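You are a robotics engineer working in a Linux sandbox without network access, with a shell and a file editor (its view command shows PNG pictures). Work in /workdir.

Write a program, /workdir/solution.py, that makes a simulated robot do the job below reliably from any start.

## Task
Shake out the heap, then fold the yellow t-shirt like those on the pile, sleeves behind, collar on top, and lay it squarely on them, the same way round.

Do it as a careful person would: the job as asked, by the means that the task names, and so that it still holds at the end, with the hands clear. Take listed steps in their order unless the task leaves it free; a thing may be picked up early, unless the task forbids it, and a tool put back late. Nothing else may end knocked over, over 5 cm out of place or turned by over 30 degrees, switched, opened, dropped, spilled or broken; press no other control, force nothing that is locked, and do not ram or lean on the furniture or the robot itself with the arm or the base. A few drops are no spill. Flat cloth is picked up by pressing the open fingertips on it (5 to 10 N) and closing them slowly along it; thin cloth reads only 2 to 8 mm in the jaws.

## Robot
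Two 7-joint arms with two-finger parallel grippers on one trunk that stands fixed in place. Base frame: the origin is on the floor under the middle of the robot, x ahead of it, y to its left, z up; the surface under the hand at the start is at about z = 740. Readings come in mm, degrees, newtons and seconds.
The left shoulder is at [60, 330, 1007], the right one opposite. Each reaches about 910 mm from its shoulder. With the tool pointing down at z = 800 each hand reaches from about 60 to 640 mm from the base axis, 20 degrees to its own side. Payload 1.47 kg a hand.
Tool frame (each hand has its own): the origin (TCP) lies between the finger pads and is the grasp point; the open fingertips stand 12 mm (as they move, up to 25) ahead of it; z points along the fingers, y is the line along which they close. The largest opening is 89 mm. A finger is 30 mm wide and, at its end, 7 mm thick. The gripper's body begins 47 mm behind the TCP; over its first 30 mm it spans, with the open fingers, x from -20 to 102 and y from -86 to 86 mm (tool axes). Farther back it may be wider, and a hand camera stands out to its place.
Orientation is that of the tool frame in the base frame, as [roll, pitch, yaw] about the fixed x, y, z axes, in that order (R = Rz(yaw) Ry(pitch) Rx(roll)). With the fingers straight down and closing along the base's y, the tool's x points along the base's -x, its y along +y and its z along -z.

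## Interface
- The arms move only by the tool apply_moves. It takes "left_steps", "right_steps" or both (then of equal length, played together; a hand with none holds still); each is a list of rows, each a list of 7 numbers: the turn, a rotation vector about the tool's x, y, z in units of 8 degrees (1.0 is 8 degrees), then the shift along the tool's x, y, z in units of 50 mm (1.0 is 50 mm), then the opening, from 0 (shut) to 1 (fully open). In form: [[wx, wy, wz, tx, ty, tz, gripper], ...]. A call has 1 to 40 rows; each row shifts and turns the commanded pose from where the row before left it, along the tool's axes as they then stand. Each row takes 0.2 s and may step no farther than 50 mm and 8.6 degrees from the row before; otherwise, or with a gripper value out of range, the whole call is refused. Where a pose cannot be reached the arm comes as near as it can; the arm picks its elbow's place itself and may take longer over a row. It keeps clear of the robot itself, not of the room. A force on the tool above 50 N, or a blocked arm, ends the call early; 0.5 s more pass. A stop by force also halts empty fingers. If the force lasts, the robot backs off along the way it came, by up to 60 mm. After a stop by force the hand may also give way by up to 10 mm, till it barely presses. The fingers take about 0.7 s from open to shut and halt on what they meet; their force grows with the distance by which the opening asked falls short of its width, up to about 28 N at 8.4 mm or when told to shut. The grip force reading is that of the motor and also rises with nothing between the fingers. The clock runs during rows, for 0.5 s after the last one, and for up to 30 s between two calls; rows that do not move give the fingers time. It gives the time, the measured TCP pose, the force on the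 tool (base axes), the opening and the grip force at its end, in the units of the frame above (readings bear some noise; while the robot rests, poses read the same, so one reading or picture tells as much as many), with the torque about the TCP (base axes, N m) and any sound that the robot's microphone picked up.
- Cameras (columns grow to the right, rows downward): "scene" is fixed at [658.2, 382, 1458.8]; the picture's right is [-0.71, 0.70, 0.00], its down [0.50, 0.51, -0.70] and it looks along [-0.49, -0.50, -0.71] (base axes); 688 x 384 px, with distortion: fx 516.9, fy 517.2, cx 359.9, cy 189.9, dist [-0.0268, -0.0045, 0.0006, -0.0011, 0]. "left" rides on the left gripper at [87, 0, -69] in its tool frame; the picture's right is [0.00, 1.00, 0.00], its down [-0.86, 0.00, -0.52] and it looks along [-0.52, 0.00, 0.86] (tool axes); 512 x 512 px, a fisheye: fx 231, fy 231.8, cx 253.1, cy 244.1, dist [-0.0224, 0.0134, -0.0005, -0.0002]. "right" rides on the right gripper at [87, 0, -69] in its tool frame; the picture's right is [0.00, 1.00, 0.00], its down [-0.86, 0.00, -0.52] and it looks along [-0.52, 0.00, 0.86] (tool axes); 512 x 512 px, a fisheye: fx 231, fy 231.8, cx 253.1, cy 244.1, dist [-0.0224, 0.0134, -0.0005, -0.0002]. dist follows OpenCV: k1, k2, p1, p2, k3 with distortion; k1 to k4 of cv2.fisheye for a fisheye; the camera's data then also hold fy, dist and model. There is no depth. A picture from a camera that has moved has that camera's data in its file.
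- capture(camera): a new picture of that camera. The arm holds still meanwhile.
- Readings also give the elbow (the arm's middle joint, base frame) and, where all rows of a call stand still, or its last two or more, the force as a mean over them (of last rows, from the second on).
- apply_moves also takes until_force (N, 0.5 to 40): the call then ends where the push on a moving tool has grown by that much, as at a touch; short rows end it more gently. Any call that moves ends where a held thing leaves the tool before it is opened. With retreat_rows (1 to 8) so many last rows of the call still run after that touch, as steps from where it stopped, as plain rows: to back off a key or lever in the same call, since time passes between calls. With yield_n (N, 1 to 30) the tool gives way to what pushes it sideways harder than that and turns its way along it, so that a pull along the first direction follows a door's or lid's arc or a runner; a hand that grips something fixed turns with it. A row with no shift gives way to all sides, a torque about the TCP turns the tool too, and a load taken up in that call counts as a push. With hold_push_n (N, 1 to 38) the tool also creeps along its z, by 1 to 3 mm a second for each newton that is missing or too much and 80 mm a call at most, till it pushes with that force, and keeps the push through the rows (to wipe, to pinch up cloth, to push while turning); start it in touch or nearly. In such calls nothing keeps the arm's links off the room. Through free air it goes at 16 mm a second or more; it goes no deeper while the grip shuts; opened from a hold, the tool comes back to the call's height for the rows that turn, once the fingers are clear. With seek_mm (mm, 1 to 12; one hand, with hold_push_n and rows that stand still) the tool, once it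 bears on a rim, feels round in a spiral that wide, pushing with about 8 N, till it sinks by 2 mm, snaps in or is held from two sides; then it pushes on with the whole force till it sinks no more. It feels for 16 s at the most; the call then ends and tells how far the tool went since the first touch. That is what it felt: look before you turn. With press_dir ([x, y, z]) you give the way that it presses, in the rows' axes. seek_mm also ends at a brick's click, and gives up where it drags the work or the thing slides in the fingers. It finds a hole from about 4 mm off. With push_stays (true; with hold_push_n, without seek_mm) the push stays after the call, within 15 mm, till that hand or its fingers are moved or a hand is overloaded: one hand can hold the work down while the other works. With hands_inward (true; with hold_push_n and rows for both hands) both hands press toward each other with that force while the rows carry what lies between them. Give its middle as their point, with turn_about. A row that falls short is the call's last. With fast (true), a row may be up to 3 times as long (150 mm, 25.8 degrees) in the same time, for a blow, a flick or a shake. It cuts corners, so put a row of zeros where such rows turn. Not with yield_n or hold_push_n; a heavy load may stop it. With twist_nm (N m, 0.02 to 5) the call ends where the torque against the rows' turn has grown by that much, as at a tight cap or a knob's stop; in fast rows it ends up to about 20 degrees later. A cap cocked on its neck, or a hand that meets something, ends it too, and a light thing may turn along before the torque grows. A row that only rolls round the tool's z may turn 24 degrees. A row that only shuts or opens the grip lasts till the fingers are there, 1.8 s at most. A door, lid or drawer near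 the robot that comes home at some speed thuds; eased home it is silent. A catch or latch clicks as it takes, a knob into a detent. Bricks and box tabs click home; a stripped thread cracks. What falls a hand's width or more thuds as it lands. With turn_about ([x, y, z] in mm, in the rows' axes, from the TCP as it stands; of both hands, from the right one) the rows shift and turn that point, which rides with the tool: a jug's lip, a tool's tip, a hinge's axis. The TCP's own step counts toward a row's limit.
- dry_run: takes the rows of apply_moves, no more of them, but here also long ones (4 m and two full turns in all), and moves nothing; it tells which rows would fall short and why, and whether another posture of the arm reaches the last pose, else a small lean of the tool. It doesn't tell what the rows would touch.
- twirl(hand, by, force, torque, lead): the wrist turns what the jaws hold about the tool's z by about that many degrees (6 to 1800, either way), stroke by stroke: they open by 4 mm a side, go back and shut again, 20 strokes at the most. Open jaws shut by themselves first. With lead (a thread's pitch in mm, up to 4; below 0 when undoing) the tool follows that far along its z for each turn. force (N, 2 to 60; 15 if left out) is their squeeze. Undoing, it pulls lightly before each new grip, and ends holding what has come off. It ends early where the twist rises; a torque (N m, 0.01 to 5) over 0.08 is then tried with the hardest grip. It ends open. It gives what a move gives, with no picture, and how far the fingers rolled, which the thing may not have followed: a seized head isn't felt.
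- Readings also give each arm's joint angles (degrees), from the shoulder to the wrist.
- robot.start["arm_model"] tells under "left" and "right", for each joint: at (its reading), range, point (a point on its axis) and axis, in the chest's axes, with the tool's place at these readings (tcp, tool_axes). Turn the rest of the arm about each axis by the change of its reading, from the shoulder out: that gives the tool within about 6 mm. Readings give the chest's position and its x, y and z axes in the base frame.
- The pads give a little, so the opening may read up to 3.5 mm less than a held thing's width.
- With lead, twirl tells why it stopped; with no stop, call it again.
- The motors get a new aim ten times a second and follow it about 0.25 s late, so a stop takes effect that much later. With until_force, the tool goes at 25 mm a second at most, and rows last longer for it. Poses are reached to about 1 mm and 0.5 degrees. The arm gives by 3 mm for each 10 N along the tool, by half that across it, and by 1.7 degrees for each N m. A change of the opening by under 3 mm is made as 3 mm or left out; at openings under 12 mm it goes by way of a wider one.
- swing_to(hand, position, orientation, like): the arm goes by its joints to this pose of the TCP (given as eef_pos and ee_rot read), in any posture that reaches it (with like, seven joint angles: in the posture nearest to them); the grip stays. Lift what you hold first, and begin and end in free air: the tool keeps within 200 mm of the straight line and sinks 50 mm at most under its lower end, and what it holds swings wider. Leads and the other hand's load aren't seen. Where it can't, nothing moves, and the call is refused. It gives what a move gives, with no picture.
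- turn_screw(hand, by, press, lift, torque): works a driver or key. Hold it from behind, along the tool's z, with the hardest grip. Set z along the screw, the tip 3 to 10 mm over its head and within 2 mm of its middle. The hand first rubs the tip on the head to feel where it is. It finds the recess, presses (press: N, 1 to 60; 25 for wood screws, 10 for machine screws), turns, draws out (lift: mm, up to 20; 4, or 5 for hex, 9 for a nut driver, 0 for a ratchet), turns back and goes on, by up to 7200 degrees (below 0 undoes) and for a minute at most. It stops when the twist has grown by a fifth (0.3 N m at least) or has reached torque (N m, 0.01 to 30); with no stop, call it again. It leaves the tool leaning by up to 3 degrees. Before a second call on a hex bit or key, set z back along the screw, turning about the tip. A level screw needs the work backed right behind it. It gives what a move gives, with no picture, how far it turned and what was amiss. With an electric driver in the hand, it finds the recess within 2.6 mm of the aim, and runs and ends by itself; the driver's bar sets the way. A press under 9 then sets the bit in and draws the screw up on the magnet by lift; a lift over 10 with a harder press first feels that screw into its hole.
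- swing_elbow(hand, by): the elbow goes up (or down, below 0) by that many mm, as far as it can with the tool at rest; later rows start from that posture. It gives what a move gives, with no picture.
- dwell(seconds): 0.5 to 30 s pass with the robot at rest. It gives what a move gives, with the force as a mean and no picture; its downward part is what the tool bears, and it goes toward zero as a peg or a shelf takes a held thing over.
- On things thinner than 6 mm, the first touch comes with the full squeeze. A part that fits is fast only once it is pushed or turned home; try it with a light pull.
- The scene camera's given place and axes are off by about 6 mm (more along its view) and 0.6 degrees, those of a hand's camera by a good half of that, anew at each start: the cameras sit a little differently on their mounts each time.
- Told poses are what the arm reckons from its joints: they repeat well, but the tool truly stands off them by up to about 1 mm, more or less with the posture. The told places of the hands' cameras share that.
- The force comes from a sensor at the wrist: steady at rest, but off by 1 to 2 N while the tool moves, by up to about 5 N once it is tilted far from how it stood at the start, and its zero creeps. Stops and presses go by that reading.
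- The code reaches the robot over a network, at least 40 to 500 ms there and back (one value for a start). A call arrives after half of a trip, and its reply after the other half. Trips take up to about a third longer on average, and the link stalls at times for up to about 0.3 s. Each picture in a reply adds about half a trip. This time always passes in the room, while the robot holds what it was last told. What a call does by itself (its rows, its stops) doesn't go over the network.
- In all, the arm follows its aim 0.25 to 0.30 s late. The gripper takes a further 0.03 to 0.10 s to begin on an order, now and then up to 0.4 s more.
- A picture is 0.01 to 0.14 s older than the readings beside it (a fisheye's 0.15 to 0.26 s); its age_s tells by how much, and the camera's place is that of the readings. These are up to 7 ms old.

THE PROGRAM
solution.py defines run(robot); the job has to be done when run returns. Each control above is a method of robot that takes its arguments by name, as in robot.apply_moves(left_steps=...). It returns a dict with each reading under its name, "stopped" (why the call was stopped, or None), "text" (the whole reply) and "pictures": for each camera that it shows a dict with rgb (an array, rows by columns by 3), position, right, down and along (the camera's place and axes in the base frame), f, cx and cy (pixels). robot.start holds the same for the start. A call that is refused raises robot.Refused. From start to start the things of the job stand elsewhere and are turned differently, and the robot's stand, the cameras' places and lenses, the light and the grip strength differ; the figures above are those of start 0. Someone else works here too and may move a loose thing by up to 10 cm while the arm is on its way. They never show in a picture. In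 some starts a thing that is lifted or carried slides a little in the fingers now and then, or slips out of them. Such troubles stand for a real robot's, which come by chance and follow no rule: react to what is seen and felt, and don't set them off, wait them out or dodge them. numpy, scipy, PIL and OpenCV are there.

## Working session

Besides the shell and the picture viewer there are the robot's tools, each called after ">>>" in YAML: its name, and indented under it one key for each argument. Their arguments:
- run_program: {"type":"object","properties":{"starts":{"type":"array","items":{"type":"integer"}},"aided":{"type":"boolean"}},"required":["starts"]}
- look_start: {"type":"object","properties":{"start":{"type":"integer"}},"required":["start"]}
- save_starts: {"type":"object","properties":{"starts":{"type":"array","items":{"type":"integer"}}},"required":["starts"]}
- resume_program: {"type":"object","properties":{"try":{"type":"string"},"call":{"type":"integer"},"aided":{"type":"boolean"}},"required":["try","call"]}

Start 0 reads:
clock: 0.0
left_eef_pos: [385.9, 255.0, 1105.1]
left_ee_rot: [-180.0, 0.0, -179.9]
left_wrist_force: [0.0, 0.0, 0.0]
left_wrist_torque: [0.0, 0.0, 0.0]
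left_finger_gap: 88.8
left_grip_force: 0.1
left_joint angles: [34.2, -28.6, -15.5, 120.0, -7.3, 87.7, -159.2]
left_elbow: [-12.1, 395.1, 1287.9]
right_eef_pos: [372.6, -120.5, 1096.4]
right_ee_rot: [180.0, 0.0, -179.9]
right_wrist_force: [0.0, 0.0, 0.0]
right_wrist_torque: [0.0, 0.0, 0.0]
right_finger_gap: 88.8
right_grip_force: 0.0
right_joint angles: [59.7, -21.2, -20.7, 115.2, -7.4, 84.7, -139.1]
right_elbow: [46.1, -391.0, 1298.1]
chest position: [0.1, -0.0, 1007.0]
chest axes: [[1.0, 0.0004, 0.0], [-0.0004, 1.0, 0.0], [0.0, 0.0, 1.0]]
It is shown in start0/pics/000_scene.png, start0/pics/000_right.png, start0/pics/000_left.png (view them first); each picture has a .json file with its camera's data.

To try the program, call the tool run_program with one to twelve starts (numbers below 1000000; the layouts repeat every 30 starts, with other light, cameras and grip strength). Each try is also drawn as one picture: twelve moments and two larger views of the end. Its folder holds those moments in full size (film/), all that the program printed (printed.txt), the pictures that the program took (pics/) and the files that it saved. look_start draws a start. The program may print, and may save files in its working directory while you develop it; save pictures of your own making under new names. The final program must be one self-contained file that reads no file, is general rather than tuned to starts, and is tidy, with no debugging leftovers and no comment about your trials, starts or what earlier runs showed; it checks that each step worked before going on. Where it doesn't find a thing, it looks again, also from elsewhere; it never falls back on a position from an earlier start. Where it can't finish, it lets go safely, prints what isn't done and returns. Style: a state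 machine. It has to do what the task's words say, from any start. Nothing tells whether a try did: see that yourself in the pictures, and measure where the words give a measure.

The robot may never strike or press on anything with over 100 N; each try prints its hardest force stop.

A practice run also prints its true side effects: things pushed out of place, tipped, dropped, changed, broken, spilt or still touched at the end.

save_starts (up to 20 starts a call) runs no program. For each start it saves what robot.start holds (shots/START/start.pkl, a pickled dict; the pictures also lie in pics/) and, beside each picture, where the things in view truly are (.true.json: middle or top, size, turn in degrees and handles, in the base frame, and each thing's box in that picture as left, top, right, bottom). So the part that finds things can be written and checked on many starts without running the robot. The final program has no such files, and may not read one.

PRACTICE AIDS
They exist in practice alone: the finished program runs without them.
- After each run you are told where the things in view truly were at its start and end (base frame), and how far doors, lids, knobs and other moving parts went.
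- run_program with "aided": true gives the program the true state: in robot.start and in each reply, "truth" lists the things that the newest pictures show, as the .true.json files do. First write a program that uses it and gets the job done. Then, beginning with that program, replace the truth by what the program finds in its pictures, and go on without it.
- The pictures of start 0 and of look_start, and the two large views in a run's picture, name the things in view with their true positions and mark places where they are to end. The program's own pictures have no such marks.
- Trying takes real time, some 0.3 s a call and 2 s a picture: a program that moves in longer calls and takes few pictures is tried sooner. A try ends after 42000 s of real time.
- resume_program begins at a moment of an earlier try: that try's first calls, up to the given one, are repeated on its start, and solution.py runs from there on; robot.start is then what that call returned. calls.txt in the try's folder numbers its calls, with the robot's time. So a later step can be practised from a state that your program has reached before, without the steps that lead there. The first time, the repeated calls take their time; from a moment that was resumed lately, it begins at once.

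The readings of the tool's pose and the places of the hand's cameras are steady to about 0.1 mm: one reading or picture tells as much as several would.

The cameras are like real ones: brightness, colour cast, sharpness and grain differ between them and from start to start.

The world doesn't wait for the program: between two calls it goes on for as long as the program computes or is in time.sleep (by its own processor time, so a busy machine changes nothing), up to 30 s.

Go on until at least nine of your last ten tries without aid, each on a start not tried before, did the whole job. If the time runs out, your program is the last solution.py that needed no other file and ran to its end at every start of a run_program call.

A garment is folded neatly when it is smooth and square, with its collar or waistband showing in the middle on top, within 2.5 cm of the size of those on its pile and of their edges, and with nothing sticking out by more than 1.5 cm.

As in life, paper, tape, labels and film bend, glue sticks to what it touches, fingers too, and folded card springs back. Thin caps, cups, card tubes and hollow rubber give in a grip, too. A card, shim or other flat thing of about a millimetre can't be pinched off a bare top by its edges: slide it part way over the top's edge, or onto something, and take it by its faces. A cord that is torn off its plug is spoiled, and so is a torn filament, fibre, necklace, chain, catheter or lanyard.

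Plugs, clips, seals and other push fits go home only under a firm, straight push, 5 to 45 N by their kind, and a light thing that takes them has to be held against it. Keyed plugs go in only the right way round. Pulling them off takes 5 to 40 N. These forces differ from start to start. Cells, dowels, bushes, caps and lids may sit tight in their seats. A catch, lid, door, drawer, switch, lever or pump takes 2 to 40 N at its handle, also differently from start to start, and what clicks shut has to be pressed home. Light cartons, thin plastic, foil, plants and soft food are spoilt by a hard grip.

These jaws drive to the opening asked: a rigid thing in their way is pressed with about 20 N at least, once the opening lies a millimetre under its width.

```bash
cd /workdir; ls -laR . | head -50; cat start0/pics/*.json; nproc; free -g; python3 -V
```

```text
.:
total 16
drwxr-xr-x  4 agent agent 4096 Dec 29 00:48 .
drwxr-xr-x 22 root  root  4096 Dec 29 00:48 ..
drwxr-xr-x  2 agent agent 4096 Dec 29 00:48 pics
drwxr-xr-x  3 agent agent 4096 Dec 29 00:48 start0

./pics:
total 8
drwxr-xr-x 2 agent agent 4096 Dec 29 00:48 .
drwxr-xr-x 4 agent agent 4096 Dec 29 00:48 ..

./start0:
total 12
drwxr-xr-x 3 agent agent 4096 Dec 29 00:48 .
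drwxr-xr-x 4 agent agent 4096 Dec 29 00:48 ..
drwxr-xr-x 2 agent agent 4096 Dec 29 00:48 pics

./start0/pics:
total 1052
drwxr-xr-x 2 agent agent   4096 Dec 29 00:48 .
drwxr-xr-x 3 agent agent   4096 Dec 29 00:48 ..
-rw-r--r-- 1 agent agent    273 Jan  1  1970 000_left.json
-rw-r--r-- 1 agent agent 363478 Jan  1  1970 000_left.png
-rw-r--r-- 1 agent agent    272 Jan  1  1970 000_right.json
-rw-r--r-- 1 agent agent 307352 Jan  1  1970 000_right.png
-rw-r--r-- 1 agent agent    275 Jan  1  1970 000_scene.json
-rw-r--r-- 1 agent agent 378916 Jan  1  1970 000_scene.png
{"position": [298.6, 254.7, 1174.9], "right": [-0.0008, 1.0, -0.0007], "down": [0.8556, 0.0011, 0.5177], "along": [0.5177, -0.0002, -0.8556], "f": 231.0, "cx": 253.1, "cy": 244.1, "fy": 231.8, "dist": [-0.0224, 0.0134, -0.0005, -0.0002], "model": "fisheye", "age_s": 0.178}{"position": [286.8, -120.9, 1165.7], "right": [-0.0008, 1.0, 0.0002], "down": [0.8558, 0.0006, 0.5173], "along": [0.5173, 0.0006, -0.8558], "f": 231.0, "cx": 253.1, "cy": 244.1, "fy": 231.8, "dist": [-0.0224, 0.0134, -0.0005, -0.0002], "model": "fisheye", "age_s": 0.199}{"position": [658.2, 382.0, 1458.8], "right": [-0.7108, 0.7034, 0.0], "down": [0.5003, 0.5055, -0.703], "along": [-0.4945, -0.4997, -0.7112], "f": 516.9, "cx": 359.9, "cy": 189.9, "fy": 517.2, "dist": [-0.0268, -0.0045, 0.0006, -0.0011, 0], "model": "radial", "age_s": 0.031}2
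               total        used        free      shared  buff/cache   available
Mem:               3           0           3           0           0           3
Swap:              0           0           0
Python 3.13.15
```

View /workdir/start0/pics/000_scene.png

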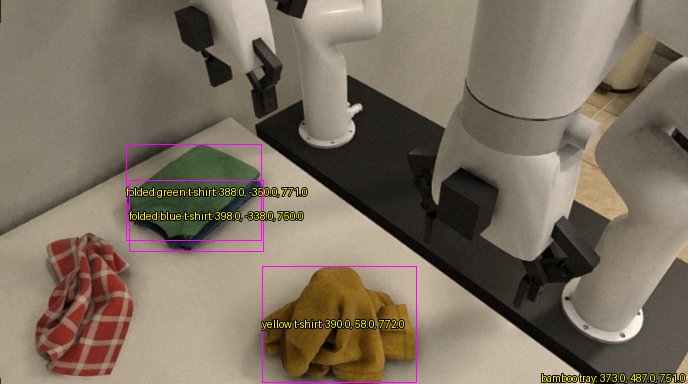

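View /workdir/start0/pics/000_left.png

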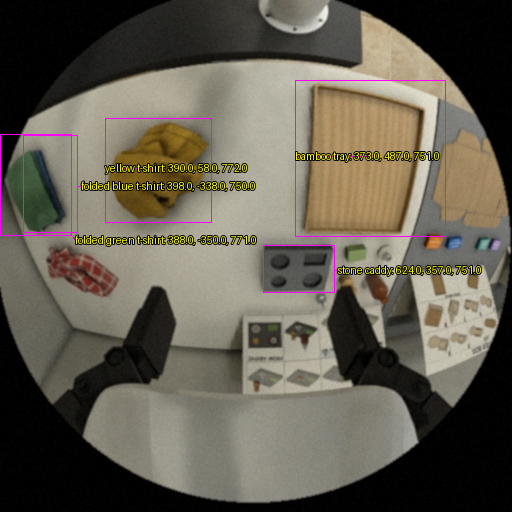

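View /workdir/start0/pics/000_right.png

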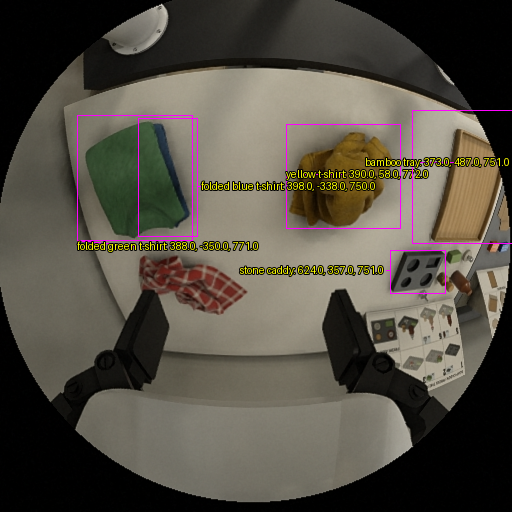

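>>> save_starts:
  starts: [0,1,2,3,4,5,6,7,8,9,10,11,12,13,14,15,16,17,18,19]

```text
shots/0: start.pkl, pics/000_scene.true.json, pics/000_right.true.json, pics/000_left.true.json
shots/1: start.pkl, pics/000_scene.true.json, pics/000_right.true.json, pics/000_left.true.json
shots/2: start.pkl, pics/000_scene.true.json, pics/000_right.true.json, pics/000_left.true.json
shots/3: start.pkl, pics/000_scene.true.json, pics/000_right.true.json, pics/000_left.true.json
shots/4: start.pkl, pics/000_scene.true.json, pics/000_right.true.json, pics/000_left.true.json
shots/5: start.pkl, pics/000_scene.true.json, pics/000_right.true.json, pics/000_left.true.json
shots/6: start.pkl, pics/000_scene.true.json, pics/000_right.true.json, pics/000_left.true.json
shots/7: start.pkl, pics/000_scene.true.json, pics/000_right.true.json, pics/000_left.true.json
shots/8: start.pkl, pics/000_scene.true.json, pics/000_right.true.json, pics/000_left.true.json
shots/9: start.pkl, pics/000_scene.true.json, pics/000_right.true.json, pics/000_left.true.json
shots/10: start.pkl, pics/000_scene.true.json, pics/000_right.true.json, pics/000_left.true.json
shots/11: start.pkl, pics/000_scene.true.json, pics/000_right.true.json, pics/000_left.true.json
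shots/12: start.pkl, pics/000_scene.true.json, pics/000_right.true.json, pics/000_left.true.json
shots/13: start.pkl, pics/000_scene.true.json, pics/000_right.true.json, pics/000_left.true.json
shots/14: start.pkl, pics/000_scene.true.json, pics/000_right.true.json, pics/000_left.true.json
shots/15: start.pkl, pics/000_scene.true.json, pics/000_right.true.json, pics/000_left.true.json
shots/16: start.pkl, pics/000_scene.true.json, pics/000_right.true.json, pics/000_left.true.json
shots/17: start.pkl, pics/000_scene.true.json, pics/000_right.true.json, pics/000_left.true.json
shots/18: start.pkl, pics/000_scene.true.json, pics/000_right.true.json, pics/000_left.true.json
shots/19: start.pkl, pics/000_scene.true.json, pics/000_right.true.json, pics/000_left.true.json
```

>>> look_start:
  start: 1

```text
clock: 0.0
left_eef_pos: [437.3, 306.3, 1042.5]
left_ee_rot: [180.0, 0.0, 180.0]
left_wrist_force: [0.0, 0.0, 0.0]
left_wrist_torque: [0.0, 0.0, 0.0]
left_finger_gap: 88.8
left_grip_force: 0.0
left_joint angles: [51.5, -26.5, -39.0, 123.6, -16.7, 78.1, -160.9]
left_elbow: [26.9, 424.0, 1286.9]
right_eef_pos: [453.1, -95.0, 1013.1]
right_ee_rot: [-180.0, 0.0, -180.0]
right_wrist_force: [0.0, 0.0, 0.0]
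right_wrist_torque: [0.0, 0.0, 0.0]
right_finger_gap: 88.8
right_grip_force: 0.0
right_joint angles: [26.5, -3.7, 4.2, 113.5, 0.3, 70.2, -149.4]
right_elbow: [87.9, -312.0, 1303.0]
chest position: [-0.2, 0.1, 1006.9]
chest axes: [[1.0, 0.0004, 0.0], [-0.0004, 1.0, 0.0], [0.0, 0.0, 1.0]]
pictures: runs/002_start1/pics/000_scene.png, runs/002_start1/pics/000_right.png, runs/002_start1/pics/000_left.png
```

>>> save_starts:
  starts: [20,21,22,23,24,25,26,27,28,29]

```text
shots/20: start.pkl, pics/000_scene.true.json, pics/000_right.true.json, pics/000_left.true.json
shots/21: start.pkl, pics/000_scene.true.json, pics/000_right.true.json, pics/000_left.true.json
shots/22: start.pkl, pics/000_scene.true.json, pics/000_right.true.json, pics/000_left.true.json
shots/23: start.pkl, pics/000_scene.true.json, pics/000_right.true.json, pics/000_left.true.json
shots/24: start.pkl, pics/000_scene.true.json, pics/000_right.true.json, pics/000_left.true.json
shots/25: start.pkl, pics/000_scene.true.json, pics/000_right.true.json, pics/000_left.true.json
shots/26: start.pkl, pics/000_scene.true.json, pics/000_right.true.json, pics/000_left.true.json
shots/27: start.pkl, pics/000_scene.true.json, pics/000_right.true.json, pics/000_left.true.json
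shots/28: start.pkl, pics/000_scene.true.json, pics/000_right.true.json, pics/000_left.true.json
shots/29: start.pkl, pics/000_scene.true.json, pics/000_right.true.json, pics/000_left.true.json
```

```bash
cd /workdir; cat shots/0/pics/000_right.true.json; echo; python3 -c "
import pickle
d=pickle.load(open('shots/0/start.pkl','rb'))
for k,v in d.items():
    if k=='pictures':
        for c,p in v.items(): print(c,{a:(b if a!='rgb' else b.shape) for a,b in p.items()})
    else: print(k,v)
"; pip list 2>/dev/null; which gcc g++ cc clang
```

```text
{"time_s": 0.0, "things": [{"name": "yellow t-shirt", "centre": [390.0, 58.0, 772.0], "corners": [[291.0, 102.0, 742.0], [461.0, -41.0, 744.0], [491.0, 7.0, 744.0], [342.0, 175.0, 748.0]], "top_z": 851.0, "own_corners": [[469.0, 63.0, 741.0], [397.0, 54.0, 741.0], [341.0, 156.0, 741.0], [445.0, -19.0, 741.0]], "lies_open": 0.21, "neck": [306.0, 80.0, 745.0], "box": [286, 124, 400, 228]}, {"name": "folded green t-shirt", "centre": [388.0, -350.0, 771.0], "size": [189.0, 229.0, 21.0], "yaw": -78.0, "tilt": 0, "foot_top_z": [761.0, 782.0], "box": [77, 115, 192, 240]}, {"name": "folded blue t-shirt", "centre": [398.0, -338.0, 750.0], "size": [189.0, 229.0, 21.0], "yaw": -81.0, "tilt": 0, "foot_top_z": [738.0, 762.0], "box": [138, 118, 197, 236]}, {"name": "bamboo tray", "centre": [373.0, 487.0, 751.0], "size": [250.0, 300.0, 22.0], "yaw": -90.0, "tilt": 0, "foot_top_z": [740.0, 762.0], "box": [412, 110, 513, 243]}, {"name": "stone caddy", "centre": [624.0, 357.0, 751.0], "size": [156.0, 123.0, 22.0], "yaw": -90.0, "tilt": 0, "foot_top_z": [740.0, 762.0], "box": [390, 250, 445, 293]}]}
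stopped None
text clock: 0.0
left_eef_pos: [385.9, 255.0, 1105.1]
left_ee_rot: [-180.0, 0.0, -179.9]
left_wrist_force: [0.0, 0.0, 0.0]
left_wrist_torque: [0.0, 0.0, 0.0]
left_finger_gap: 88.8
left_grip_force: 0.1
left_joint angles: [34.2, -28.6, -15.5, 120.0, -7.3, 87.7, -159.2]
left_elbow: [-12.1, 395.1, 1287.9]
right_eef_pos: [372.6, -120.5, 1096.4]
right_ee_rot: [180.0, 0.0, -179.9]
right_wrist_force: [0.0, 0.0, 0.0]
right_wrist_torque: [0.0, 0.0, 0.0]
right_finger_gap: 88.8
right_grip_force: 0.0
right_joint angles: [59.7, -21.2, -20.7, 115.2, -7.4, 84.7, -139.1]
right_elbow: [46.1, -391.0, 1298.1]
chest position: [0.1, -0.0, 1007.0]
chest axes: [[1.0, 0.0004, 0.0], [-0.0004, 1.0, 0.0], [0.0, 0.0, 1.0]]
clock 0.0
left_eef_pos [385.9, 255.0, 1105.1]
left_ee_rot [-180.0, 0.0, -179.9]
left_wrist_force [0.0, 0.0, 0.0]
left_wrist_torque [0.0, 0.0, 0.0]
left_finger_gap 88.8
left_grip_force 0.1
left_joint angles [34.2, -28.6, -15.5, 120.0, -7.3, 87.7, -159.2]
left_elbow [-12.1, 395.1, 1287.9]
right_eef_pos [372.6, -120.5, 1096.4]
right_ee_rot [180.0, 0.0, -179.9]
right_wrist_force [0.0, 0.0, 0.0]
right_wrist_torque [0.0, 0.0, 0.0]
right_finger_gap 88.8
right_grip_force 0.0
right_joint angles [59.7, -21.2, -20.7, 115.2, -7.4, 84.7, -139.1]
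right_elbow [46.1, -391.0, 1298.1]
chest position [0.1, -0.0, 1007.0]
chest axes [[1.0, 0.0004, 0.0], [-0.0004, 1.0, 0.0], [0.0, 0.0, 1.0]]
scene {'position': array([ 658.2,  382. , 1458.8]), 'right': array([-0.7108,  0.7034,  0.    ]), 'down': array([ 0.5003,  0.5055, -0.703 ]), 'along': array([-0.4945, -0.4997, -0.7112]), 'f': 516.9, 'cx': 359.9, 'cy': 189.9, 'fy': 517.2, 'dist': array([-0.0268, -0.0045,  0.0006, -0.0011,  0.    ]), 'model': 'radial', 'age_s': 0.031, 'rgb': (384, 688, 3)}
right {'position': array([ 286.8, -120.9, 1165.7]), 'right': array([-8.e-04,  1.e+00,  2.e-04]), 'down': array([8.558e-01, 6.000e-04, 5.173e-01]), 'along': array([ 5.173e-01,  6.000e-04, -8.558e-01]), 'f': 231.0, 'cx': 253.1, 'cy': 244.1, 'fy': 231.8, 'dist': array([-0.0224,  0.0134, -0.0005, -0.0002]), 'model': 'fisheye', 'age_s': 0.199, 'rgb': (512, 512, 3)}
left {'position': array([ 298.6,  254.7, 1174.9]), 'right': array([-8.e-04,  1.e+00, -7.e-04]), 'down': array([0.8556, 0.0011, 0.5177]), 'along': array([ 5.177e-01, -2.000e-04, -8.556e-01]), 'f': 231.0, 'cx': 253.1, 'cy': 244.1, 'fy': 231.8, 'dist': array([-0.0224,  0.0134, -0.0005, -0.0002]), 'model': 'fisheye', 'age_s': 0.178, 'rgb': (512, 512, 3)}
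arm_model {'left': {'at': [34.15, -28.63, -15.46, 120.04, -7.31, 87.68, -159.16], 'range': [[-175.0, 175.0], [-116.0, 118.0], [-175.0, 175.0], [-3.0, 181.0], [-175.0, 175.0], [-95.0, 178.0], [-175.0, 175.0]], 'point': [[60.0, 330.0, 0.0], [60.0, 330.0, 0.0], [-56.2, 408.8, 257.2], [-11.6, 395.4, 281.4], [314.7, 282.1, 344.6], [314.7, 282.1, 344.6], [385.8, 255.0, 247.7]], 'axis': [[0.0, 0.0, -1.0], [0.5614, 0.8276, 0.0], [0.3965, -0.269, -0.8778], [0.3475, 0.929, -0.1277], [-0.9341, 0.3549, 0.0397], [0.3551, 0.9348, -0.0006], [-0.0005, 0.0008, 1.0]], 'slides': [False, False, False, False, False, False, False], 'tcp': [385.9, 254.9, 97.9], 'tool_axes': [[-1.0, -0.0007, -0.0005], [-0.0007, 1.0, -0.0008], [0.0005, -0.0008, -1.0]]}, 'right': {'at': [59.73, -21.15, -20.72, 115.2, -7.36, 84.74, -139.05], 'range': [[-175.0, 175.0], [-116.0, 118.0], [-175.0, 175.0], [-3.0, 181.0], [-175.0, 175.0], [-95.0, 178.0], [-175.0, 175.0]], 'point': [[60.0, -330.0, 0.0], [60.0, -330.0, 0.0], [6.7, -421.3, 273.3], [45.8, -391.1, 291.0], [315.2, -170.4, 336.1], [315.2, -170.4, 336.1], [372.5, -120.5, 239.1]], 'axis': [[0.0, 0.0, 1.0], [-0.8637, 0.504, 0.0], [-0.1819, -0.3117, 0.9326], [-0.6415, 0.7564, 0.1277], [0.7518, 0.653, -0.0917], [-0.6558, 0.755, 0.0001], [-0.0001, 0.0, -1.0]], 'slides': [False, False, False, False, False, False, False], 'tcp': [372.5, -120.5, 89.3], 'tool_axes': [[-1.0, -0.0005, 0.0001], [-0.0005, 1.0, 0.0001], [-0.0001, 0.0, -1.0]]}}which: no gcc in (/usr/local/sbin:/usr/local/bin:/usr/sbin:/usr/bin:/sbin:/bin)
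which: no g++ in (/usr/local/sbin:/usr/local/bin:/usr/sbin:/usr/bin:/sbin:/bin)
which: no cc in (/usr/local/sbin:/usr/local/bin:/usr/sbin:/usr/bin:/sbin:/bin)
which: no clang in (/usr/local/sbin:/usr/local/bin:/usr/sbin:/usr/bin:/sbin:/bin)
```

```bash
cd /workdir; mkdir -p tools tmp; python3 - <<'E'
import pickle, json, numpy as np, cv2, glob
print(cv2.__version__, np.__version__)
import scipy; print(scipy.__version__)
for s in range(30):
    th={}
    for c in ['scene','left','right']:
        for t in json.load(open(f'shots/{s}/pics/000_{c}.true.json'))['things']:
            th[t['name']]=t
    d=pickle.load(open(f'shots/{s}/start.pkl','rb'))
    print('==',s,d['left_eef_pos'],d['right_eef_pos'],d['pictures']['scene']['position'], d['chest position'])
    for n,t in th.items():
        if 'corners' in t: print('   ',n,t['centre'],t['top_z'],t.get('lies_open'))
        else: print('   ',n,t.get('centre'),t.get('size'),t.get('yaw'),t.get('foot_top_z'))
E
python3 -c "help('modules')" 2>/dev/null | tr -s ' ' '\n' | grep -i -E 'numba|torch|matplotlib|skimage|sklearn|mujoco|jax|taichi|cython'; ls /usr/local/lib/python3*/site-packages
```

```text
4.12.0 2.3.5
1.16.1
== 0 [385.9, 255.0, 1105.1] [372.6, -120.5, 1096.4] [ 658.2  382.  1458.8] [0.1, -0.0, 1007.0]
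    yellow t-shirt [390.0, 58.0, 772.0] 851.0 0.21
    folded green t-shirt [388.0, -350.0, 771.0] [189.0, 229.0, 21.0] -78.0 [761.0, 782.0]
    folded blue t-shirt [398.0, -338.0, 750.0] [189.0, 229.0, 21.0] -81.0 [738.0, 762.0]
    bamboo tray [373.0, 487.0, 751.0] [250.0, 300.0, 22.0] -90.0 [740.0, 762.0]
    stone caddy [624.0, 357.0, 751.0] [156.0, 123.0, 22.0] -90.0 [740.0, 762.0]
== 1 [437.3, 306.3, 1042.5] [453.1, -95.0, 1013.1] [ 766.6  312.1 1434.7] [-0.2, 0.1, 1006.9]
    yellow t-shirt [396.0, 76.0, 772.0] 851.0 0.21
    folded green t-shirt [393.0, -307.0, 771.0] [189.0, 229.0, 21.0] -96.0 [761.0, 782.0]
    folded blue t-shirt [403.0, -310.0, 750.0] [189.0, 229.0, 21.0] -99.0 [738.0, 762.0]
    stone caddy [624.0, 357.0, 751.0] [156.0, 123.0, 22.0] -90.0 [740.0, 762.0]
    bamboo tray [373.0, 487.0, 751.0] [250.0, 300.0, 22.0] -90.0 [740.0, 762.0]
    red towel [630.0, -296.0, 765.0] 816.0 0.2
    green soap bar [578.0, 497.0, 754.0] [50.0, 32.0, 28.0] -82.0 [740.0, 768.0]
    wooden pot brush [663.0, 492.0, 774.0] [36.0, 36.0, 68.0] -90.0 [740.0, 808.0]
    steel pourer [728.0, 437.0, 761.0] [29.0, 29.0, 42.0] -90.0 [740.0, 782.0]
    sink stopper [583.0, 587.0, 757.0] [42.0, 42.0, 34.0] -90.0 [740.0, 774.0]
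    amber soap bottle [668.0, 577.0, 787.0] [48.0, 48.0, 94.0] -90.0 [740.0, 834.0]
== 2 [414.3, 206.3, 1073.1] [441.7, -135.9, 1030.4] [-118.6  333.9 1412.1] [0.1, -0.2, 1007.3]
    yellow t-shirt [390.0, 58.0, 772.0] 851.0 0.21
    red towel [629.0, -296.0, 765.0] 816.0 0.2
    folded green t-shirt [371.0, -393.0, 771.0] [189.0, 229.0, 21.0] -84.0 [761.0, 782.0]
    folded blue t-shirt [383.0, -385.0, 750.0] [189.0, 229.0, 21.0] -87.0 [738.0, 762.0]
    stone caddy [625.0, 357.0, 751.0] [156.0, 123.0, 22.0] -90.0 [740.0, 762.0]
    bamboo tray [373.0, 487.0, 751.0] [250.0, 300.0, 22.0] -90.0 [740.0, 762.0]
== 3 [378.2, 266.6, 1106.7] [386.4, -65.6, 1086.1] [ 649.4  373.4 1466.9] [-0.2, 0.1, 1007.1]
    yellow t-shirt [396.0, 76.0, 772.0] 851.0 0.21
    folded green t-shirt [401.0, -233.0, 771.0] [189.0, 229.0, 21.0] -99.0 [761.0, 782.0]
    folded blue t-shirt [411.0, -236.0, 750.0] [189.0, 229.0, 21.0] -102.0 [738.0, 762.0]
    bamboo tray [373.0, 487.0, 751.0] [250.0, 300.0, 22.0] -90.0 [740.0, 762.0]
    stone caddy [625.0, 357.0, 751.0] [156.0, 123.0, 22.0] -90.0 [740.0, 762.0]
== 4 [495.6, 371.8, 1060.6] [384.5, -71.8, 1093.4] [  -9.8  614.7 1435.3] [-0.0, 0.1, 1007.0]
    yellow t-shirt [390.0, 58.0, 772.0] 851.0 0.21
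    stone caddy [625.0, 357.0, 751.0] [156.0, 123.0, 22.0] -90.0 [740.0, 762.0]
    green soap bar [578.0, 497.0, 754.0] [50.0, 32.0, 28.0] -82.0 [740.0, 768.0]
    bamboo tray [373.0, 487.0, 751.0] [250.0, 300.0, 22.0] -90.0 [740.0, 762.0]
    wooden pot brush [663.0, 492.0, 774.0] [36.0, 36.0, 68.0] -90.0 [740.0, 808.0]
    folded green t-shirt [388.0, -230.0, 771.0] [189.0, 229.0, 21.0] -71.0 [761.0, 782.0]
    folded blue t-shirt [397.0, -220.0, 750.0] [189.0, 229.0, 21.0] -74.0 [738.0, 762.0]
    sink stopper [583.0, 587.0, 757.0] [42.0, 42.0, 34.0] -90.0 [740.0, 774.0]
    amber soap bottle [668.0, 577.0, 787.0] [48.0, 48.0, 94.0] -90.0 [740.0, 834.0]
    steel pourer [728.0, 437.0, 761.0] [29.0, 29.0, 42.0] -90.0 [740.0, 782.0]
    caddy leaflet [877.0, 437.0, 873.0] [420.0, 193.0, 265.0] -90.0 [740.0, 1005.0]
== 5 [473.1, 349.2, 1014.0] [443.2, -135.1, 1051.7] [ 758.   -49.5 1519.8] [0.0, 0.0, 1006.9]
    yellow t-shirt [396.0, 76.0, 772.0] 851.0 0.21
    stone caddy [625.0, 357.0, 751.0] [156.0, 123.0, 22.0] -90.0 [740.0, 762.0]
    folded green t-shirt [364.0, -243.0, 771.0] [189.0, 229.0, 21.0] -106.0 [761.0, 782.0]
    green soap bar [578.0, 497.0, 754.0] [50.0, 32.0, 28.0] -82.0 [740.0, 768.0]
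    bamboo tray [373.0, 487.0, 751.0] [250.0, 300.0, 22.0] -90.0 [740.0, 762.0]
    folded blue t-shirt [373.0, -242.0, 750.0] [189.0, 229.0, 21.0] -109.0 [738.0, 762.0]
    wooden pot brush [663.0, 492.0, 774.0] [36.0, 36.0, 68.0] -90.0 [740.0, 808.0]
    sink stopper [583.0, 587.0, 757.0] [42.0, 42.0, 34.0] -90.0 [740.0, 774.0]
    steel pourer [728.0, 437.0, 761.0] [29.0, 29.0, 42.0] -90.0 [740.0, 782.0]
    red towel [629.0, -296.0, 765.0] 816.0 0.2
    amber soap bottle [668.0, 577.0, 787.0] [48.0, 48.0, 94.0] -90.0 [740.0, 834.0]
    caddy leaflet [877.0, 437.0, 873.0] [420.0, 193.0, 265.0] -90.0 [740.0, 1005.0]
== 6 [388.4, 252.5, 1092.2] [451.2, -103.1, 1046.3] [ 646.9 -360.7 1368. ] [0.1, 0.3, 1007.0]
    yellow t-shirt [396.0, 76.0, 772.0] 851.0 0.21
    folded green t-shirt [401.0, -277.0, 771.0] [189.0, 229.0, 21.0] -102.0 [761.0, 782.0]
    folded blue t-shirt [411.0, -278.0, 750.0] [189.0, 229.0, 21.0] -105.0 [738.0, 762.0]
    red towel [630.0, -296.0, 765.0] 816.0 0.2
    bamboo tray [373.0, 487.0, 751.0] [250.0, 300.0, 22.0] -90.0 [740.0, 762.0]
    stone caddy [624.0, 357.0, 751.0] [156.0, 123.0, 22.0] -90.0 [740.0, 762.0]
== 7 [379.3, 264.9, 1101.5] [442.0, -137.9, 1007.2] [ 769.9  123.2 1474.5] [0.0, 0.0, 1007.0]
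    yellow t-shirt [396.0, 76.0, 772.0] 851.0 0.21
    folded green t-shirt [339.0, -279.0, 771.0] [189.0, 229.0, 21.0] -82.0 [761.0, 782.0]
    folded blue t-shirt [350.0, -268.0, 750.0] [189.0, 229.0, 21.0] -84.0 [738.0, 762.0]
    red towel [629.0, -296.0, 765.0] 816.0 0.2
    bamboo tray [373.0, 487.0, 751.0] [250.0, 300.0, 22.0] -90.0 [740.0, 762.0]
    stone caddy [625.0, 357.0, 751.0] [156.0, 123.0, 22.0] -90.0 [740.0, 762.0]
== 8 [398.6, 234.5, 1053.9] [381.2, -87.0, 1074.6] [  56.4  399.2 1497.5] [0.1, -0.0, 1006.9]
    yellow t-shirt [396.0, 76.0, 772.0] 851.0 0.21
    stone caddy [625.0, 357.0, 751.0] [156.0, 123.0, 22.0] -90.0 [740.0, 762.0]
    bamboo tray [373.0, 487.0, 751.0] [250.0, 300.0, 22.0] -90.0 [740.0, 762.0]
    folded green t-shirt [352.0, -363.0, 771.0] [189.0, 229.0, 21.0] -99.0 [761.0, 782.0]
    folded blue t-shirt [362.0, -366.0, 750.0] [189.0, 229.0, 21.0] -102.0 [738.0, 762.0]
    green soap bar [578.0, 497.0, 754.0] [50.0, 32.0, 28.0] -82.0 [740.0, 768.0]
    red towel [629.0, -296.0, 765.0] 816.0 0.2
== 9 [479.0, 324.3, 1031.6] [382.5, -84.2, 1065.4] [ 725.1 -106.5 1493.4] [0.1, -0.1, 1007.0]
    yellow t-shirt [390.0, 58.0, 772.0] 851.0 0.21
    stone caddy [624.0, 357.0, 751.0] [156.0, 123.0, 22.0] -90.0 [740.0, 762.0]
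    folded green t-shirt [385.0, -245.0, 771.0] [189.0, 229.0, 21.0] -77.0 [761.0, 782.0]
    green soap bar [578.0, 497.0, 754.0] [50.0, 32.0, 28.0] -82.0 [740.0, 768.0]
    bamboo tray [373.0, 487.0, 751.0] [250.0, 300.0, 22.0] -90.0 [740.0, 762.0]
    folded blue t-shirt [396.0, -233.0, 750.0] [189.0, 229.0, 21.0] -80.0 [738.0, 762.0]
    wooden pot brush [663.0, 492.0, 774.0] [36.0, 36.0, 68.0] -90.0 [740.0, 808.0]
    steel pourer [728.0, 437.0, 761.0] [29.0, 29.0, 42.0] -90.0 [740.0, 782.0]
    sink stopper [583.0, 587.0, 757.0] [42.0, 42.0, 34.0] -90.0 [740.0, 774.0]
    amber soap bottle [668.0, 577.0, 787.0] [48.0, 48.0, 94.0] -90.0 [740.0, 834.0]
    red towel [630.0, -296.0, 765.0] 816.0 0.2
== 10 [350.4, 174.3, 1096.7] [437.3, -152.2, 1022.0] [ 843.8  -73.5 1325.9] [-0.1, -0.0, 1007.1]
    yellow t-shirt [390.0, 58.0, 772.0] 851.0 0.21
    red towel [630.0, -296.0, 765.0] 816.0 0.2
    folded green t-shirt [361.0, -394.0, 771.0] [189.0, 229.0, 21.0] -93.0 [761.0, 782.0]
    folded blue t-shirt [371.0, -393.0, 750.0] [189.0, 229.0, 21.0] -95.0 [738.0, 762.0]
== 11 [397.1, 237.3, 1036.5] [451.0, -104.0, 1013.0] [ 718.2   48.4 1484.8] [-0.1, 0.1, 1006.9]
    yellow t-shirt [396.0, 76.0, 772.0] 851.0 0.21
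    folded green t-shirt [392.0, -305.0, 771.0] [189.0, 229.0, 21.0] -85.0 [761.0, 782.0]
    folded blue t-shirt [404.0, -298.0, 750.0] [189.0, 229.0, 21.0] -88.0 [738.0, 762.0]
    red towel [629.0, -296.0, 765.0] 816.0 0.2
    bamboo tray [373.0, 487.0, 751.0] [250.0, 300.0, 22.0] -90.0 [740.0, 762.0]
    stone caddy [625.0, 357.0, 751.0] [156.0, 123.0, 22.0] -90.0 [740.0, 762.0]
    green soap bar [578.0, 497.0, 754.0] [50.0, 32.0, 28.0] -82.0 [740.0, 768.0]
== 12 [397.5, 236.8, 1056.1] [443.1, -132.6, 1045.2] [ 630.7  328.5 1496.5] [-0.0, -0.1, 1007.2]
    yellow t-shirt [396.0, 76.0, 772.0] 851.0 0.21
    folded green t-shirt [370.0, -237.0, 771.0] [189.0, 229.0, 21.0] -104.0 [761.0, 782.0]
    folded blue t-shirt [380.0, -237.0, 750.0] [189.0, 229.0, 21.0] -107.0 [738.0, 762.0]
    red towel [629.0, -296.0, 765.0] 816.0 0.2
    stone caddy [625.0, 357.0, 751.0] [156.0, 123.0, 22.0] -90.0 [740.0, 762.0]
    bamboo tray [373.0, 487.0, 751.0] [250.0, 300.0, 22.0] -90.0 [740.0, 762.0]
    green soap bar [578.0, 497.0, 754.0] [50.0, 32.0, 28.0] -82.0 [740.0, 768.0]
== 13 [377.8, 267.2, 1090.6] [480.4, -123.7, 1036.0] [ 718.9  341.3 1472.7] [-0.0, -0.0, 1007.0]
    yellow t-shirt [390.0, 58.0, 772.0] 851.0 0.21
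    folded green t-shirt [397.0, -242.0, 771.0] [189.0, 229.0, 21.0] -120.0 [761.0, 782.0]
    folded blue t-shirt [405.0, -239.0, 750.0] [189.0, 229.0, 21.0] -122.0 [738.0, 762.0]
    red towel [630.0, -296.0, 765.0] 816.0 0.2
    bamboo tray [373.0, 487.0, 751.0] [250.0, 300.0, 22.0] -90.0 [740.0, 762.0]
    stone caddy [624.0, 357.0, 751.0] [156.0, 123.0, 22.0] -90.0 [740.0, 762.0]
== 14 [476.9, 278.5, 1029.6] [435.3, -157.1, 1036.9] [ 761.9   -1.9 1517.8] [0.1, -0.0, 1006.9]
    yellow t-shirt [390.0, 58.0, 772.0] 851.0 0.21
    folded green t-shirt [379.0, -296.0, 771.0] [189.0, 229.0, 21.0] -102.0 [761.0, 782.0]
    folded blue t-shirt [389.0, -297.0, 750.0] [189.0, 229.0, 21.0] -104.0 [738.0, 762.0]
    stone caddy [624.0, 357.0, 751.0] [156.0, 123.0, 22.0] -90.0 [740.0, 762.0]
    red towel [630.0, -296.0, 765.0] 816.0 0.2
    green soap bar [578.0, 497.0, 754.0] [50.0, 32.0, 28.0] -82.0 [740.0, 768.0]
    bamboo tray [373.0, 487.0, 751.0] [250.0, 300.0, 22.0] -90.0 [740.0, 762.0]
    wooden pot brush [663.0, 492.0, 774.0] [36.0, 36.0, 68.0] -90.0 [740.0, 808.0]
    steel pourer [728.0, 437.0, 761.0] [29.0, 29.0, 42.0] -90.0 [740.0, 782.0]
    sink stopper [583.0, 587.0, 757.0] [42.0, 42.0, 34.0] -90.0 [740.0, 774.0]
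    amber soap bottle [668.0, 577.0, 787.0] [48.0, 48.0, 94.0] -90.0 [740.0, 834.0]
== 15 [400.8, 233.2, 1065.1] [447.2, -121.3, 1035.2] [-114.3  350.8 1422.8] [0.1, 0.3, 1007.0]
    yellow t-shirt [390.0, 58.0, 772.0] 851.0 0.21
    folded green t-shirt [398.0, -346.0, 771.0] [189.0, 229.0, 21.0] -81.0 [761.0, 782.0]
    folded blue t-shirt [410.0, -335.0, 750.0] [189.0, 229.0, 21.0] -84.0 [738.0, 762.0]
    red towel [630.0, -296.0, 765.0] 816.0 0.2
    stone caddy [624.0, 357.0, 751.0] [156.0, 123.0, 22.0] -90.0 [740.0, 762.0]
    bamboo tray [373.0, 487.0, 751.0] [250.0, 300.0, 22.0] -90.0 [740.0, 762.0]
    green soap bar [578.0, 497.0, 754.0] [50.0, 32.0, 28.0] -82.0 [740.0, 768.0]
== 16 [406.6, 222.6, 1098.8] [498.4, -93.9, 1007.3] [ 843.3  246.4 1358.8] [0.0, -0.0, 1006.8]
    yellow t-shirt [390.0, 58.0, 772.0] 851.0 0.21
    red towel [630.0, -296.0, 765.0] 816.0 0.2
    folded green t-shirt [395.0, -367.0, 771.0] [189.0, 229.0, 21.0] -81.0 [761.0, 782.0]
    folded blue t-shirt [407.0, -355.0, 750.0] [189.0, 229.0, 21.0] -83.0 [738.0, 762.0]
    stone caddy [624.0, 357.0, 751.0] [156.0, 123.0, 22.0] -90.0 [740.0, 762.0]
    bamboo tray [373.0, 487.0, 751.0] [250.0, 300.0, 22.0] -90.0 [740.0, 762.0]
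== 17 [391.4, 246.8, 1095.0] [378.9, -99.1, 1094.2] [ 868.8  233.8 1796.8] [-0.1, -0.0, 1007.0]
    yellow t-shirt [390.0, 58.0, 772.0] 851.0 0.21
    folded green t-shirt [371.0, -333.0, 771.0] [189.0, 229.0, 21.0] -69.0 [761.0, 782.0]
    folded blue t-shirt [379.0, -325.0, 750.0] [189.0, 229.0, 21.0] -71.0 [738.0, 762.0]
    bamboo tray [373.0, 487.0, 751.0] [250.0, 300.0, 22.0] -90.0 [740.0, 762.0]
    stone caddy [625.0, 357.0, 751.0] [156.0, 123.0, 22.0] -90.0 [740.0, 762.0]
== 18 [397.1, 238.4, 1093.2] [447.4, -118.6, 1014.0] [ 714.7  112.8 1501.7] [0.1, -0.0, 1006.7]
    yellow t-shirt [396.0, 76.0, 772.0] 851.0 0.21
    red towel [629.0, -296.0, 765.0] 816.0 0.2
    folded green t-shirt [359.0, -386.0, 771.0] [189.0, 229.0, 21.0] -89.0 [761.0, 782.0]
    folded blue t-shirt [369.0, -382.0, 750.0] [189.0, 229.0, 21.0] -92.0 [738.0, 762.0]
    stone caddy [625.0, 357.0, 751.0] [156.0, 123.0, 22.0] -90.0 [740.0, 762.0]
    bamboo tray [373.0, 487.0, 751.0] [250.0, 300.0, 22.0] -90.0 [740.0, 762.0]
== 19 [440.3, 302.3, 1017.3] [443.8, -131.2, 1025.6] [ 785.7  556.  1771.5] [-0.0, -0.1, 1007.0]
    yellow t-shirt [396.0, 76.0, 772.0] 851.0 0.21
    stone caddy [625.0, 357.0, 751.0] [156.0, 123.0, 22.0] -90.0 [740.0, 762.0]
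    bamboo tray [373.0, 487.0, 751.0] [250.0, 300.0, 22.0] -90.0 [740.0, 762.0]
    folded green t-shirt [371.0, -354.0, 771.0] [189.0, 229.0, 21.0] -107.0 [761.0, 782.0]
    green soap bar [578.0, 497.0, 754.0] [50.0, 32.0, 28.0] -82.0 [740.0, 768.0]
    folded blue t-shirt [381.0, -352.0, 750.0] [189.0, 229.0, 21.0] -110.0 [738.0, 762.0]
    red towel [629.0, -296.0, 765.0] 816.0 0.2
    wooden pot brush [663.0, 492.0, 774.0] [36.0, 36.0, 68.0] -90.0 [740.0, 808.0]
    steel pourer [728.0, 437.0, 761.0] [29.0, 29.0, 42.0] -90.0 [740.0, 782.0]
    sink stopper [583.0, 587.0, 757.0] [42.0, 42.0, 34.0] -90.0 [740.0, 774.0]
    amber soap bottle [668.0, 577.0, 787.0] [48.0, 48.0, 94.0] -90.0 [740.0, 834.0]
== 20 [399.8, 232.1, 1082.6] [448.4, -115.6, 1035.6] [ 711.4  310.1 1439.5] [0.1, -0.1, 1006.9]
    yellow t-shirt [396.0, 76.0, 772.0] 851.0 0.21
    folded green t-shirt [351.0, -287.0, 771.0] [189.0, 229.0, 21.0] -98.0 [761.0, 782.0]
    folded blue t-shirt [361.0, -291.0, 750.0] [189.0, 229.0, 21.0] -101.0 [738.0, 762.0]
    red towel [629.0, -296.0, 765.0] 816.0 0.2
    stone caddy [625.0, 357.0, 751.0] [156.0, 123.0, 22.0] -90.0 [740.0, 762.0]
    bamboo tray [373.0, 487.0, 751.0] [250.0, 300.0, 22.0] -90.0 [740.0, 762.0]
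== 21 [391.7, 246.6, 1109.1] [485.6, -104.2, 1037.9] [ -38.6  375.4 1477. ] [0.1, -0.1, 1006.9]
    yellow t-shirt [390.0, 58.0, 772.0] 851.0 0.21
    red towel [629.0, -296.0, 765.0] 816.0 0.2
    folded green t-shirt [393.0, -358.0, 771.0] [189.0, 229.0, 21.0] -68.0 [761.0, 782.0]
    folded blue t-shirt [401.0, -349.0, 750.0] [189.0, 229.0, 21.0] -71.0 [738.0, 762.0]
    bamboo tray [373.0, 487.0, 751.0] [250.0, 300.0, 22.0] -90.0 [740.0, 762.0]
    stone caddy [625.0, 357.0, 751.0] [156.0, 123.0, 22.0] -90.0 [740.0, 762.0]
== 22 [425.8, 322.0, 1003.6] [381.3, -85.9, 1093.1] [ 730.3  -20.2 1488.2] [0.0, -0.0, 1006.8]
    yellow t-shirt [396.0, 76.0, 772.0] 851.0 0.21
    bamboo tray [373.0, 487.0, 751.0] [250.0, 300.0, 22.0] -90.0 [740.0, 762.0]
    stone caddy [625.0, 357.0, 751.0] [156.0, 123.0, 22.0] -90.0 [740.0, 762.0]
    green soap bar [578.0, 497.0, 754.0] [50.0, 32.0, 28.0] -82.0 [740.0, 768.0]
    wooden pot brush [663.0, 492.0, 774.0] [36.0, 36.0, 68.0] -90.0 [740.0, 808.0]
    sink stopper [583.0, 587.0, 757.0] [42.0, 42.0, 34.0] -90.0 [740.0, 774.0]
    steel pourer [728.0, 437.0, 761.0] [29.0, 29.0, 42.0] -90.0 [740.0, 782.0]
    folded green t-shirt [385.0, -344.0, 771.0] [189.0, 229.0, 21.0] -67.0 [761.0, 782.0]
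    amber soap bottle [668.0, 577.0, 787.0] [48.0, 48.0, 94.0] -90.0 [740.0, 834.0]
    folded blue t-shirt [393.0, -337.0, 750.0] [189.0, 229.0, 21.0] -70.0 [738.0, 762.0]
== 23 [458.3, 328.2, 1058.9] [384.0, -76.2, 1108.8] [ 798.2  505.7 1311.1] [-0.1, 0.0, 1007.1]
    yellow t-shirt [396.0, 76.0, 772.0] 851.0 0.21
    stone caddy [624.0, 357.0, 751.0] [156.0, 123.0, 22.0] -90.0 [740.0, 762.0]
    bamboo tray [373.0, 487.0, 751.0] [250.0, 300.0, 22.0] -90.0 [740.0, 762.0]
    green soap bar [578.0, 497.0, 754.0] [50.0, 32.0, 28.0] -82.0 [740.0, 768.0]
    folded green t-shirt [384.0, -230.0, 771.0] [189.0, 229.0, 21.0] -86.0 [761.0, 782.0]
    folded blue t-shirt [396.0, -224.0, 750.0] [189.0, 229.0, 21.0] -88.0 [738.0, 762.0]
    wooden pot brush [663.0, 492.0, 774.0] [36.0, 36.0, 68.0] -90.0 [740.0, 808.0]
    sink stopper [583.0, 587.0, 757.0] [42.0, 42.0, 34.0] -90.0 [740.0, 774.0]
    steel pourer [728.0, 437.0, 761.0] [29.0, 29.0, 42.0] -90.0 [740.0, 782.0]
    amber soap bottle [668.0, 577.0, 787.0] [48.0, 48.0, 94.0] -90.0 [740.0, 834.0]
== 24 [464.2, 301.3, 1016.8] [382.7, -80.8, 1095.5] [ 751.2  323.7 1446.5] [0.1, -0.1, 1007.1]
    yellow t-shirt [396.0, 76.0, 772.0] 851.0 0.21
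    stone caddy [625.0, 357.0, 751.0] [156.0, 123.0, 22.0] -90.0 [740.0, 762.0]
    bamboo tray [373.0, 487.0, 751.0] [250.0, 300.0, 22.0] -90.0 [740.0, 762.0]
    green soap bar [578.0, 497.0, 754.0] [50.0, 32.0, 28.0] -82.0 [740.0, 768.0]
    wooden pot brush [663.0, 492.0, 774.0] [36.0, 36.0, 68.0] -90.0 [740.0, 808.0]
    steel pourer [728.0, 437.0, 761.0] [29.0, 29.0, 42.0] -90.0 [740.0, 782.0]
    folded green t-shirt [398.0, -311.0, 771.0] [189.0, 229.0, 21.0] -108.0 [761.0, 782.0]
    sink stopper [583.0, 587.0, 757.0] [42.0, 42.0, 34.0] -90.0 [740.0, 774.0]
    folded blue t-shirt [407.0, -309.0, 750.0] [189.0, 229.0, 21.0] -110.0 [738.0, 762.0]
    amber soap bottle [668.0, 577.0, 787.0] [48.0, 48.0, 94.0] -90.0 [740.0, 834.0]
== 25 [387.7, 253.3, 1057.1] [375.5, -110.9, 1089.2] [-136.5  384.  1416. ] [-0.0, 0.0, 1007.1]
    yellow t-shirt [396.0, 76.0, 772.0] 851.0 0.21
    folded green t-shirt [393.0, -301.0, 771.0] [189.0, 229.0, 21.0] -58.0 [761.0, 782.0]
    folded blue t-shirt [398.0, -296.0, 750.0] [189.0, 229.0, 21.0] -61.0 [738.0, 762.0]
    bamboo tray [373.0, 487.0, 751.0] [250.0, 300.0, 22.0] -90.0 [740.0, 762.0]
    stone caddy [625.0, 357.0, 751.0] [156.0, 123.0, 22.0] -90.0 [740.0, 762.0]
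    green soap bar [578.0, 497.0, 754.0] [50.0, 32.0, 28.0] -82.0 [740.0, 768.0]
== 26 [382.3, 261.8, 1102.8] [377.5, -102.4, 1100.9] [-4.0000e-01 -3.0100e+02  1.4846e+03] [-0.1, 0.2, 1007.0]
    yellow t-shirt [390.0, 58.0, 772.0] 851.0 0.21
    folded green t-shirt [364.0, -285.0, 771.0] [189.0, 229.0, 21.0] -112.0 [761.0, 782.0]
    folded blue t-shirt [373.0, -281.0, 750.0] [189.0, 229.0, 21.0] -115.0 [738.0, 762.0]
    bamboo tray [373.0, 487.0, 751.0] [250.0, 300.0, 22.0] -90.0 [740.0, 762.0]
    stone caddy [624.0, 357.0, 751.0] [156.0, 123.0, 22.0] -90.0 [740.0, 762.0]
== 27 [447.9, 353.5, 1038.4] [379.9, -95.4, 1071.0] [ 828.   462.4 1321.2] [-0.1, -0.1, 1006.8]
    yellow t-shirt [396.0, 76.0, 772.0] 851.0 0.21
    folded green t-shirt [343.0, -223.0, 771.0] [189.0, 229.0, 21.0] -101.0 [761.0, 782.0]
    bamboo tray [373.0, 487.0, 751.0] [250.0, 300.0, 22.0] -90.0 [740.0, 762.0]
    stone caddy [624.0, 357.0, 751.0] [156.0, 123.0, 22.0] -90.0 [740.0, 762.0]
    green soap bar [578.0, 497.0, 754.0] [50.0, 32.0, 28.0] -82.0 [740.0, 768.0]
    folded blue t-shirt [353.0, -225.0, 750.0] [189.0, 229.0, 21.0] -104.0 [738.0, 762.0]
    wooden pot brush [663.0, 492.0, 774.0] [36.0, 36.0, 68.0] -90.0 [740.0, 808.0]
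    sink stopper [583.0, 587.0, 757.0] [42.0, 42.0, 34.0] -90.0 [740.0, 774.0]
    amber soap bottle [668.0, 577.0, 787.0] [48.0, 48.0, 94.0] -90.0 [740.0, 834.0]
    steel pourer [728.0, 437.0, 761.0] [29.0, 29.0, 42.0] -90.0 [740.0, 782.0]
    red towel [630.0, -296.0, 765.0] 816.0 0.2
== 28 [386.6, 253.7, 1098.5] [381.8, -86.0, 1081.8] [ -73.5  469.9 1424.3] [-0.1, 0.1, 1007.0]
    yellow t-shirt [390.0, 58.0, 772.0] 851.0 0.21
    folded green t-shirt [409.0, -247.0, 771.0] [189.0, 229.0, 21.0] -85.0 [761.0, 782.0]
    folded blue t-shirt [421.0, -240.0, 750.0] [189.0, 229.0, 21.0] -88.0 [738.0, 762.0]
    bamboo tray [373.0, 487.0, 751.0] [250.0, 300.0, 22.0] -90.0 [740.0, 762.0]
    stone caddy [625.0, 357.0, 751.0] [156.0, 123.0, 22.0] -90.0 [740.0, 762.0]
== 29 [377.0, 268.3, 1069.4] [370.1, -128.0, 1095.7] [ 692.5  355.9 1441.6] [0.1, 0.0, 1007.0]
    yellow t-shirt [390.0, 58.0, 772.0] 851.0 0.21
    folded green t-shirt [404.0, -318.0, 771.0] [189.0, 229.0, 21.0] -73.0 [761.0, 782.0]
    bamboo tray [373.0, 487.0, 751.0] [250.0, 300.0, 22.0] -90.0 [740.0, 762.0]
    folded blue t-shirt [413.0, -307.0, 750.0] [189.0, 229.0, 21.0] -75.0 [738.0, 762.0]
    stone caddy [624.0, 357.0, 751.0] [156.0, 123.0, 22.0] -90.0 [740.0, 762.0]
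    green soap bar [578.0, 497.0, 754.0] [50.0, 32.0, 28.0] -82.0 [740.0, 768.0]
```

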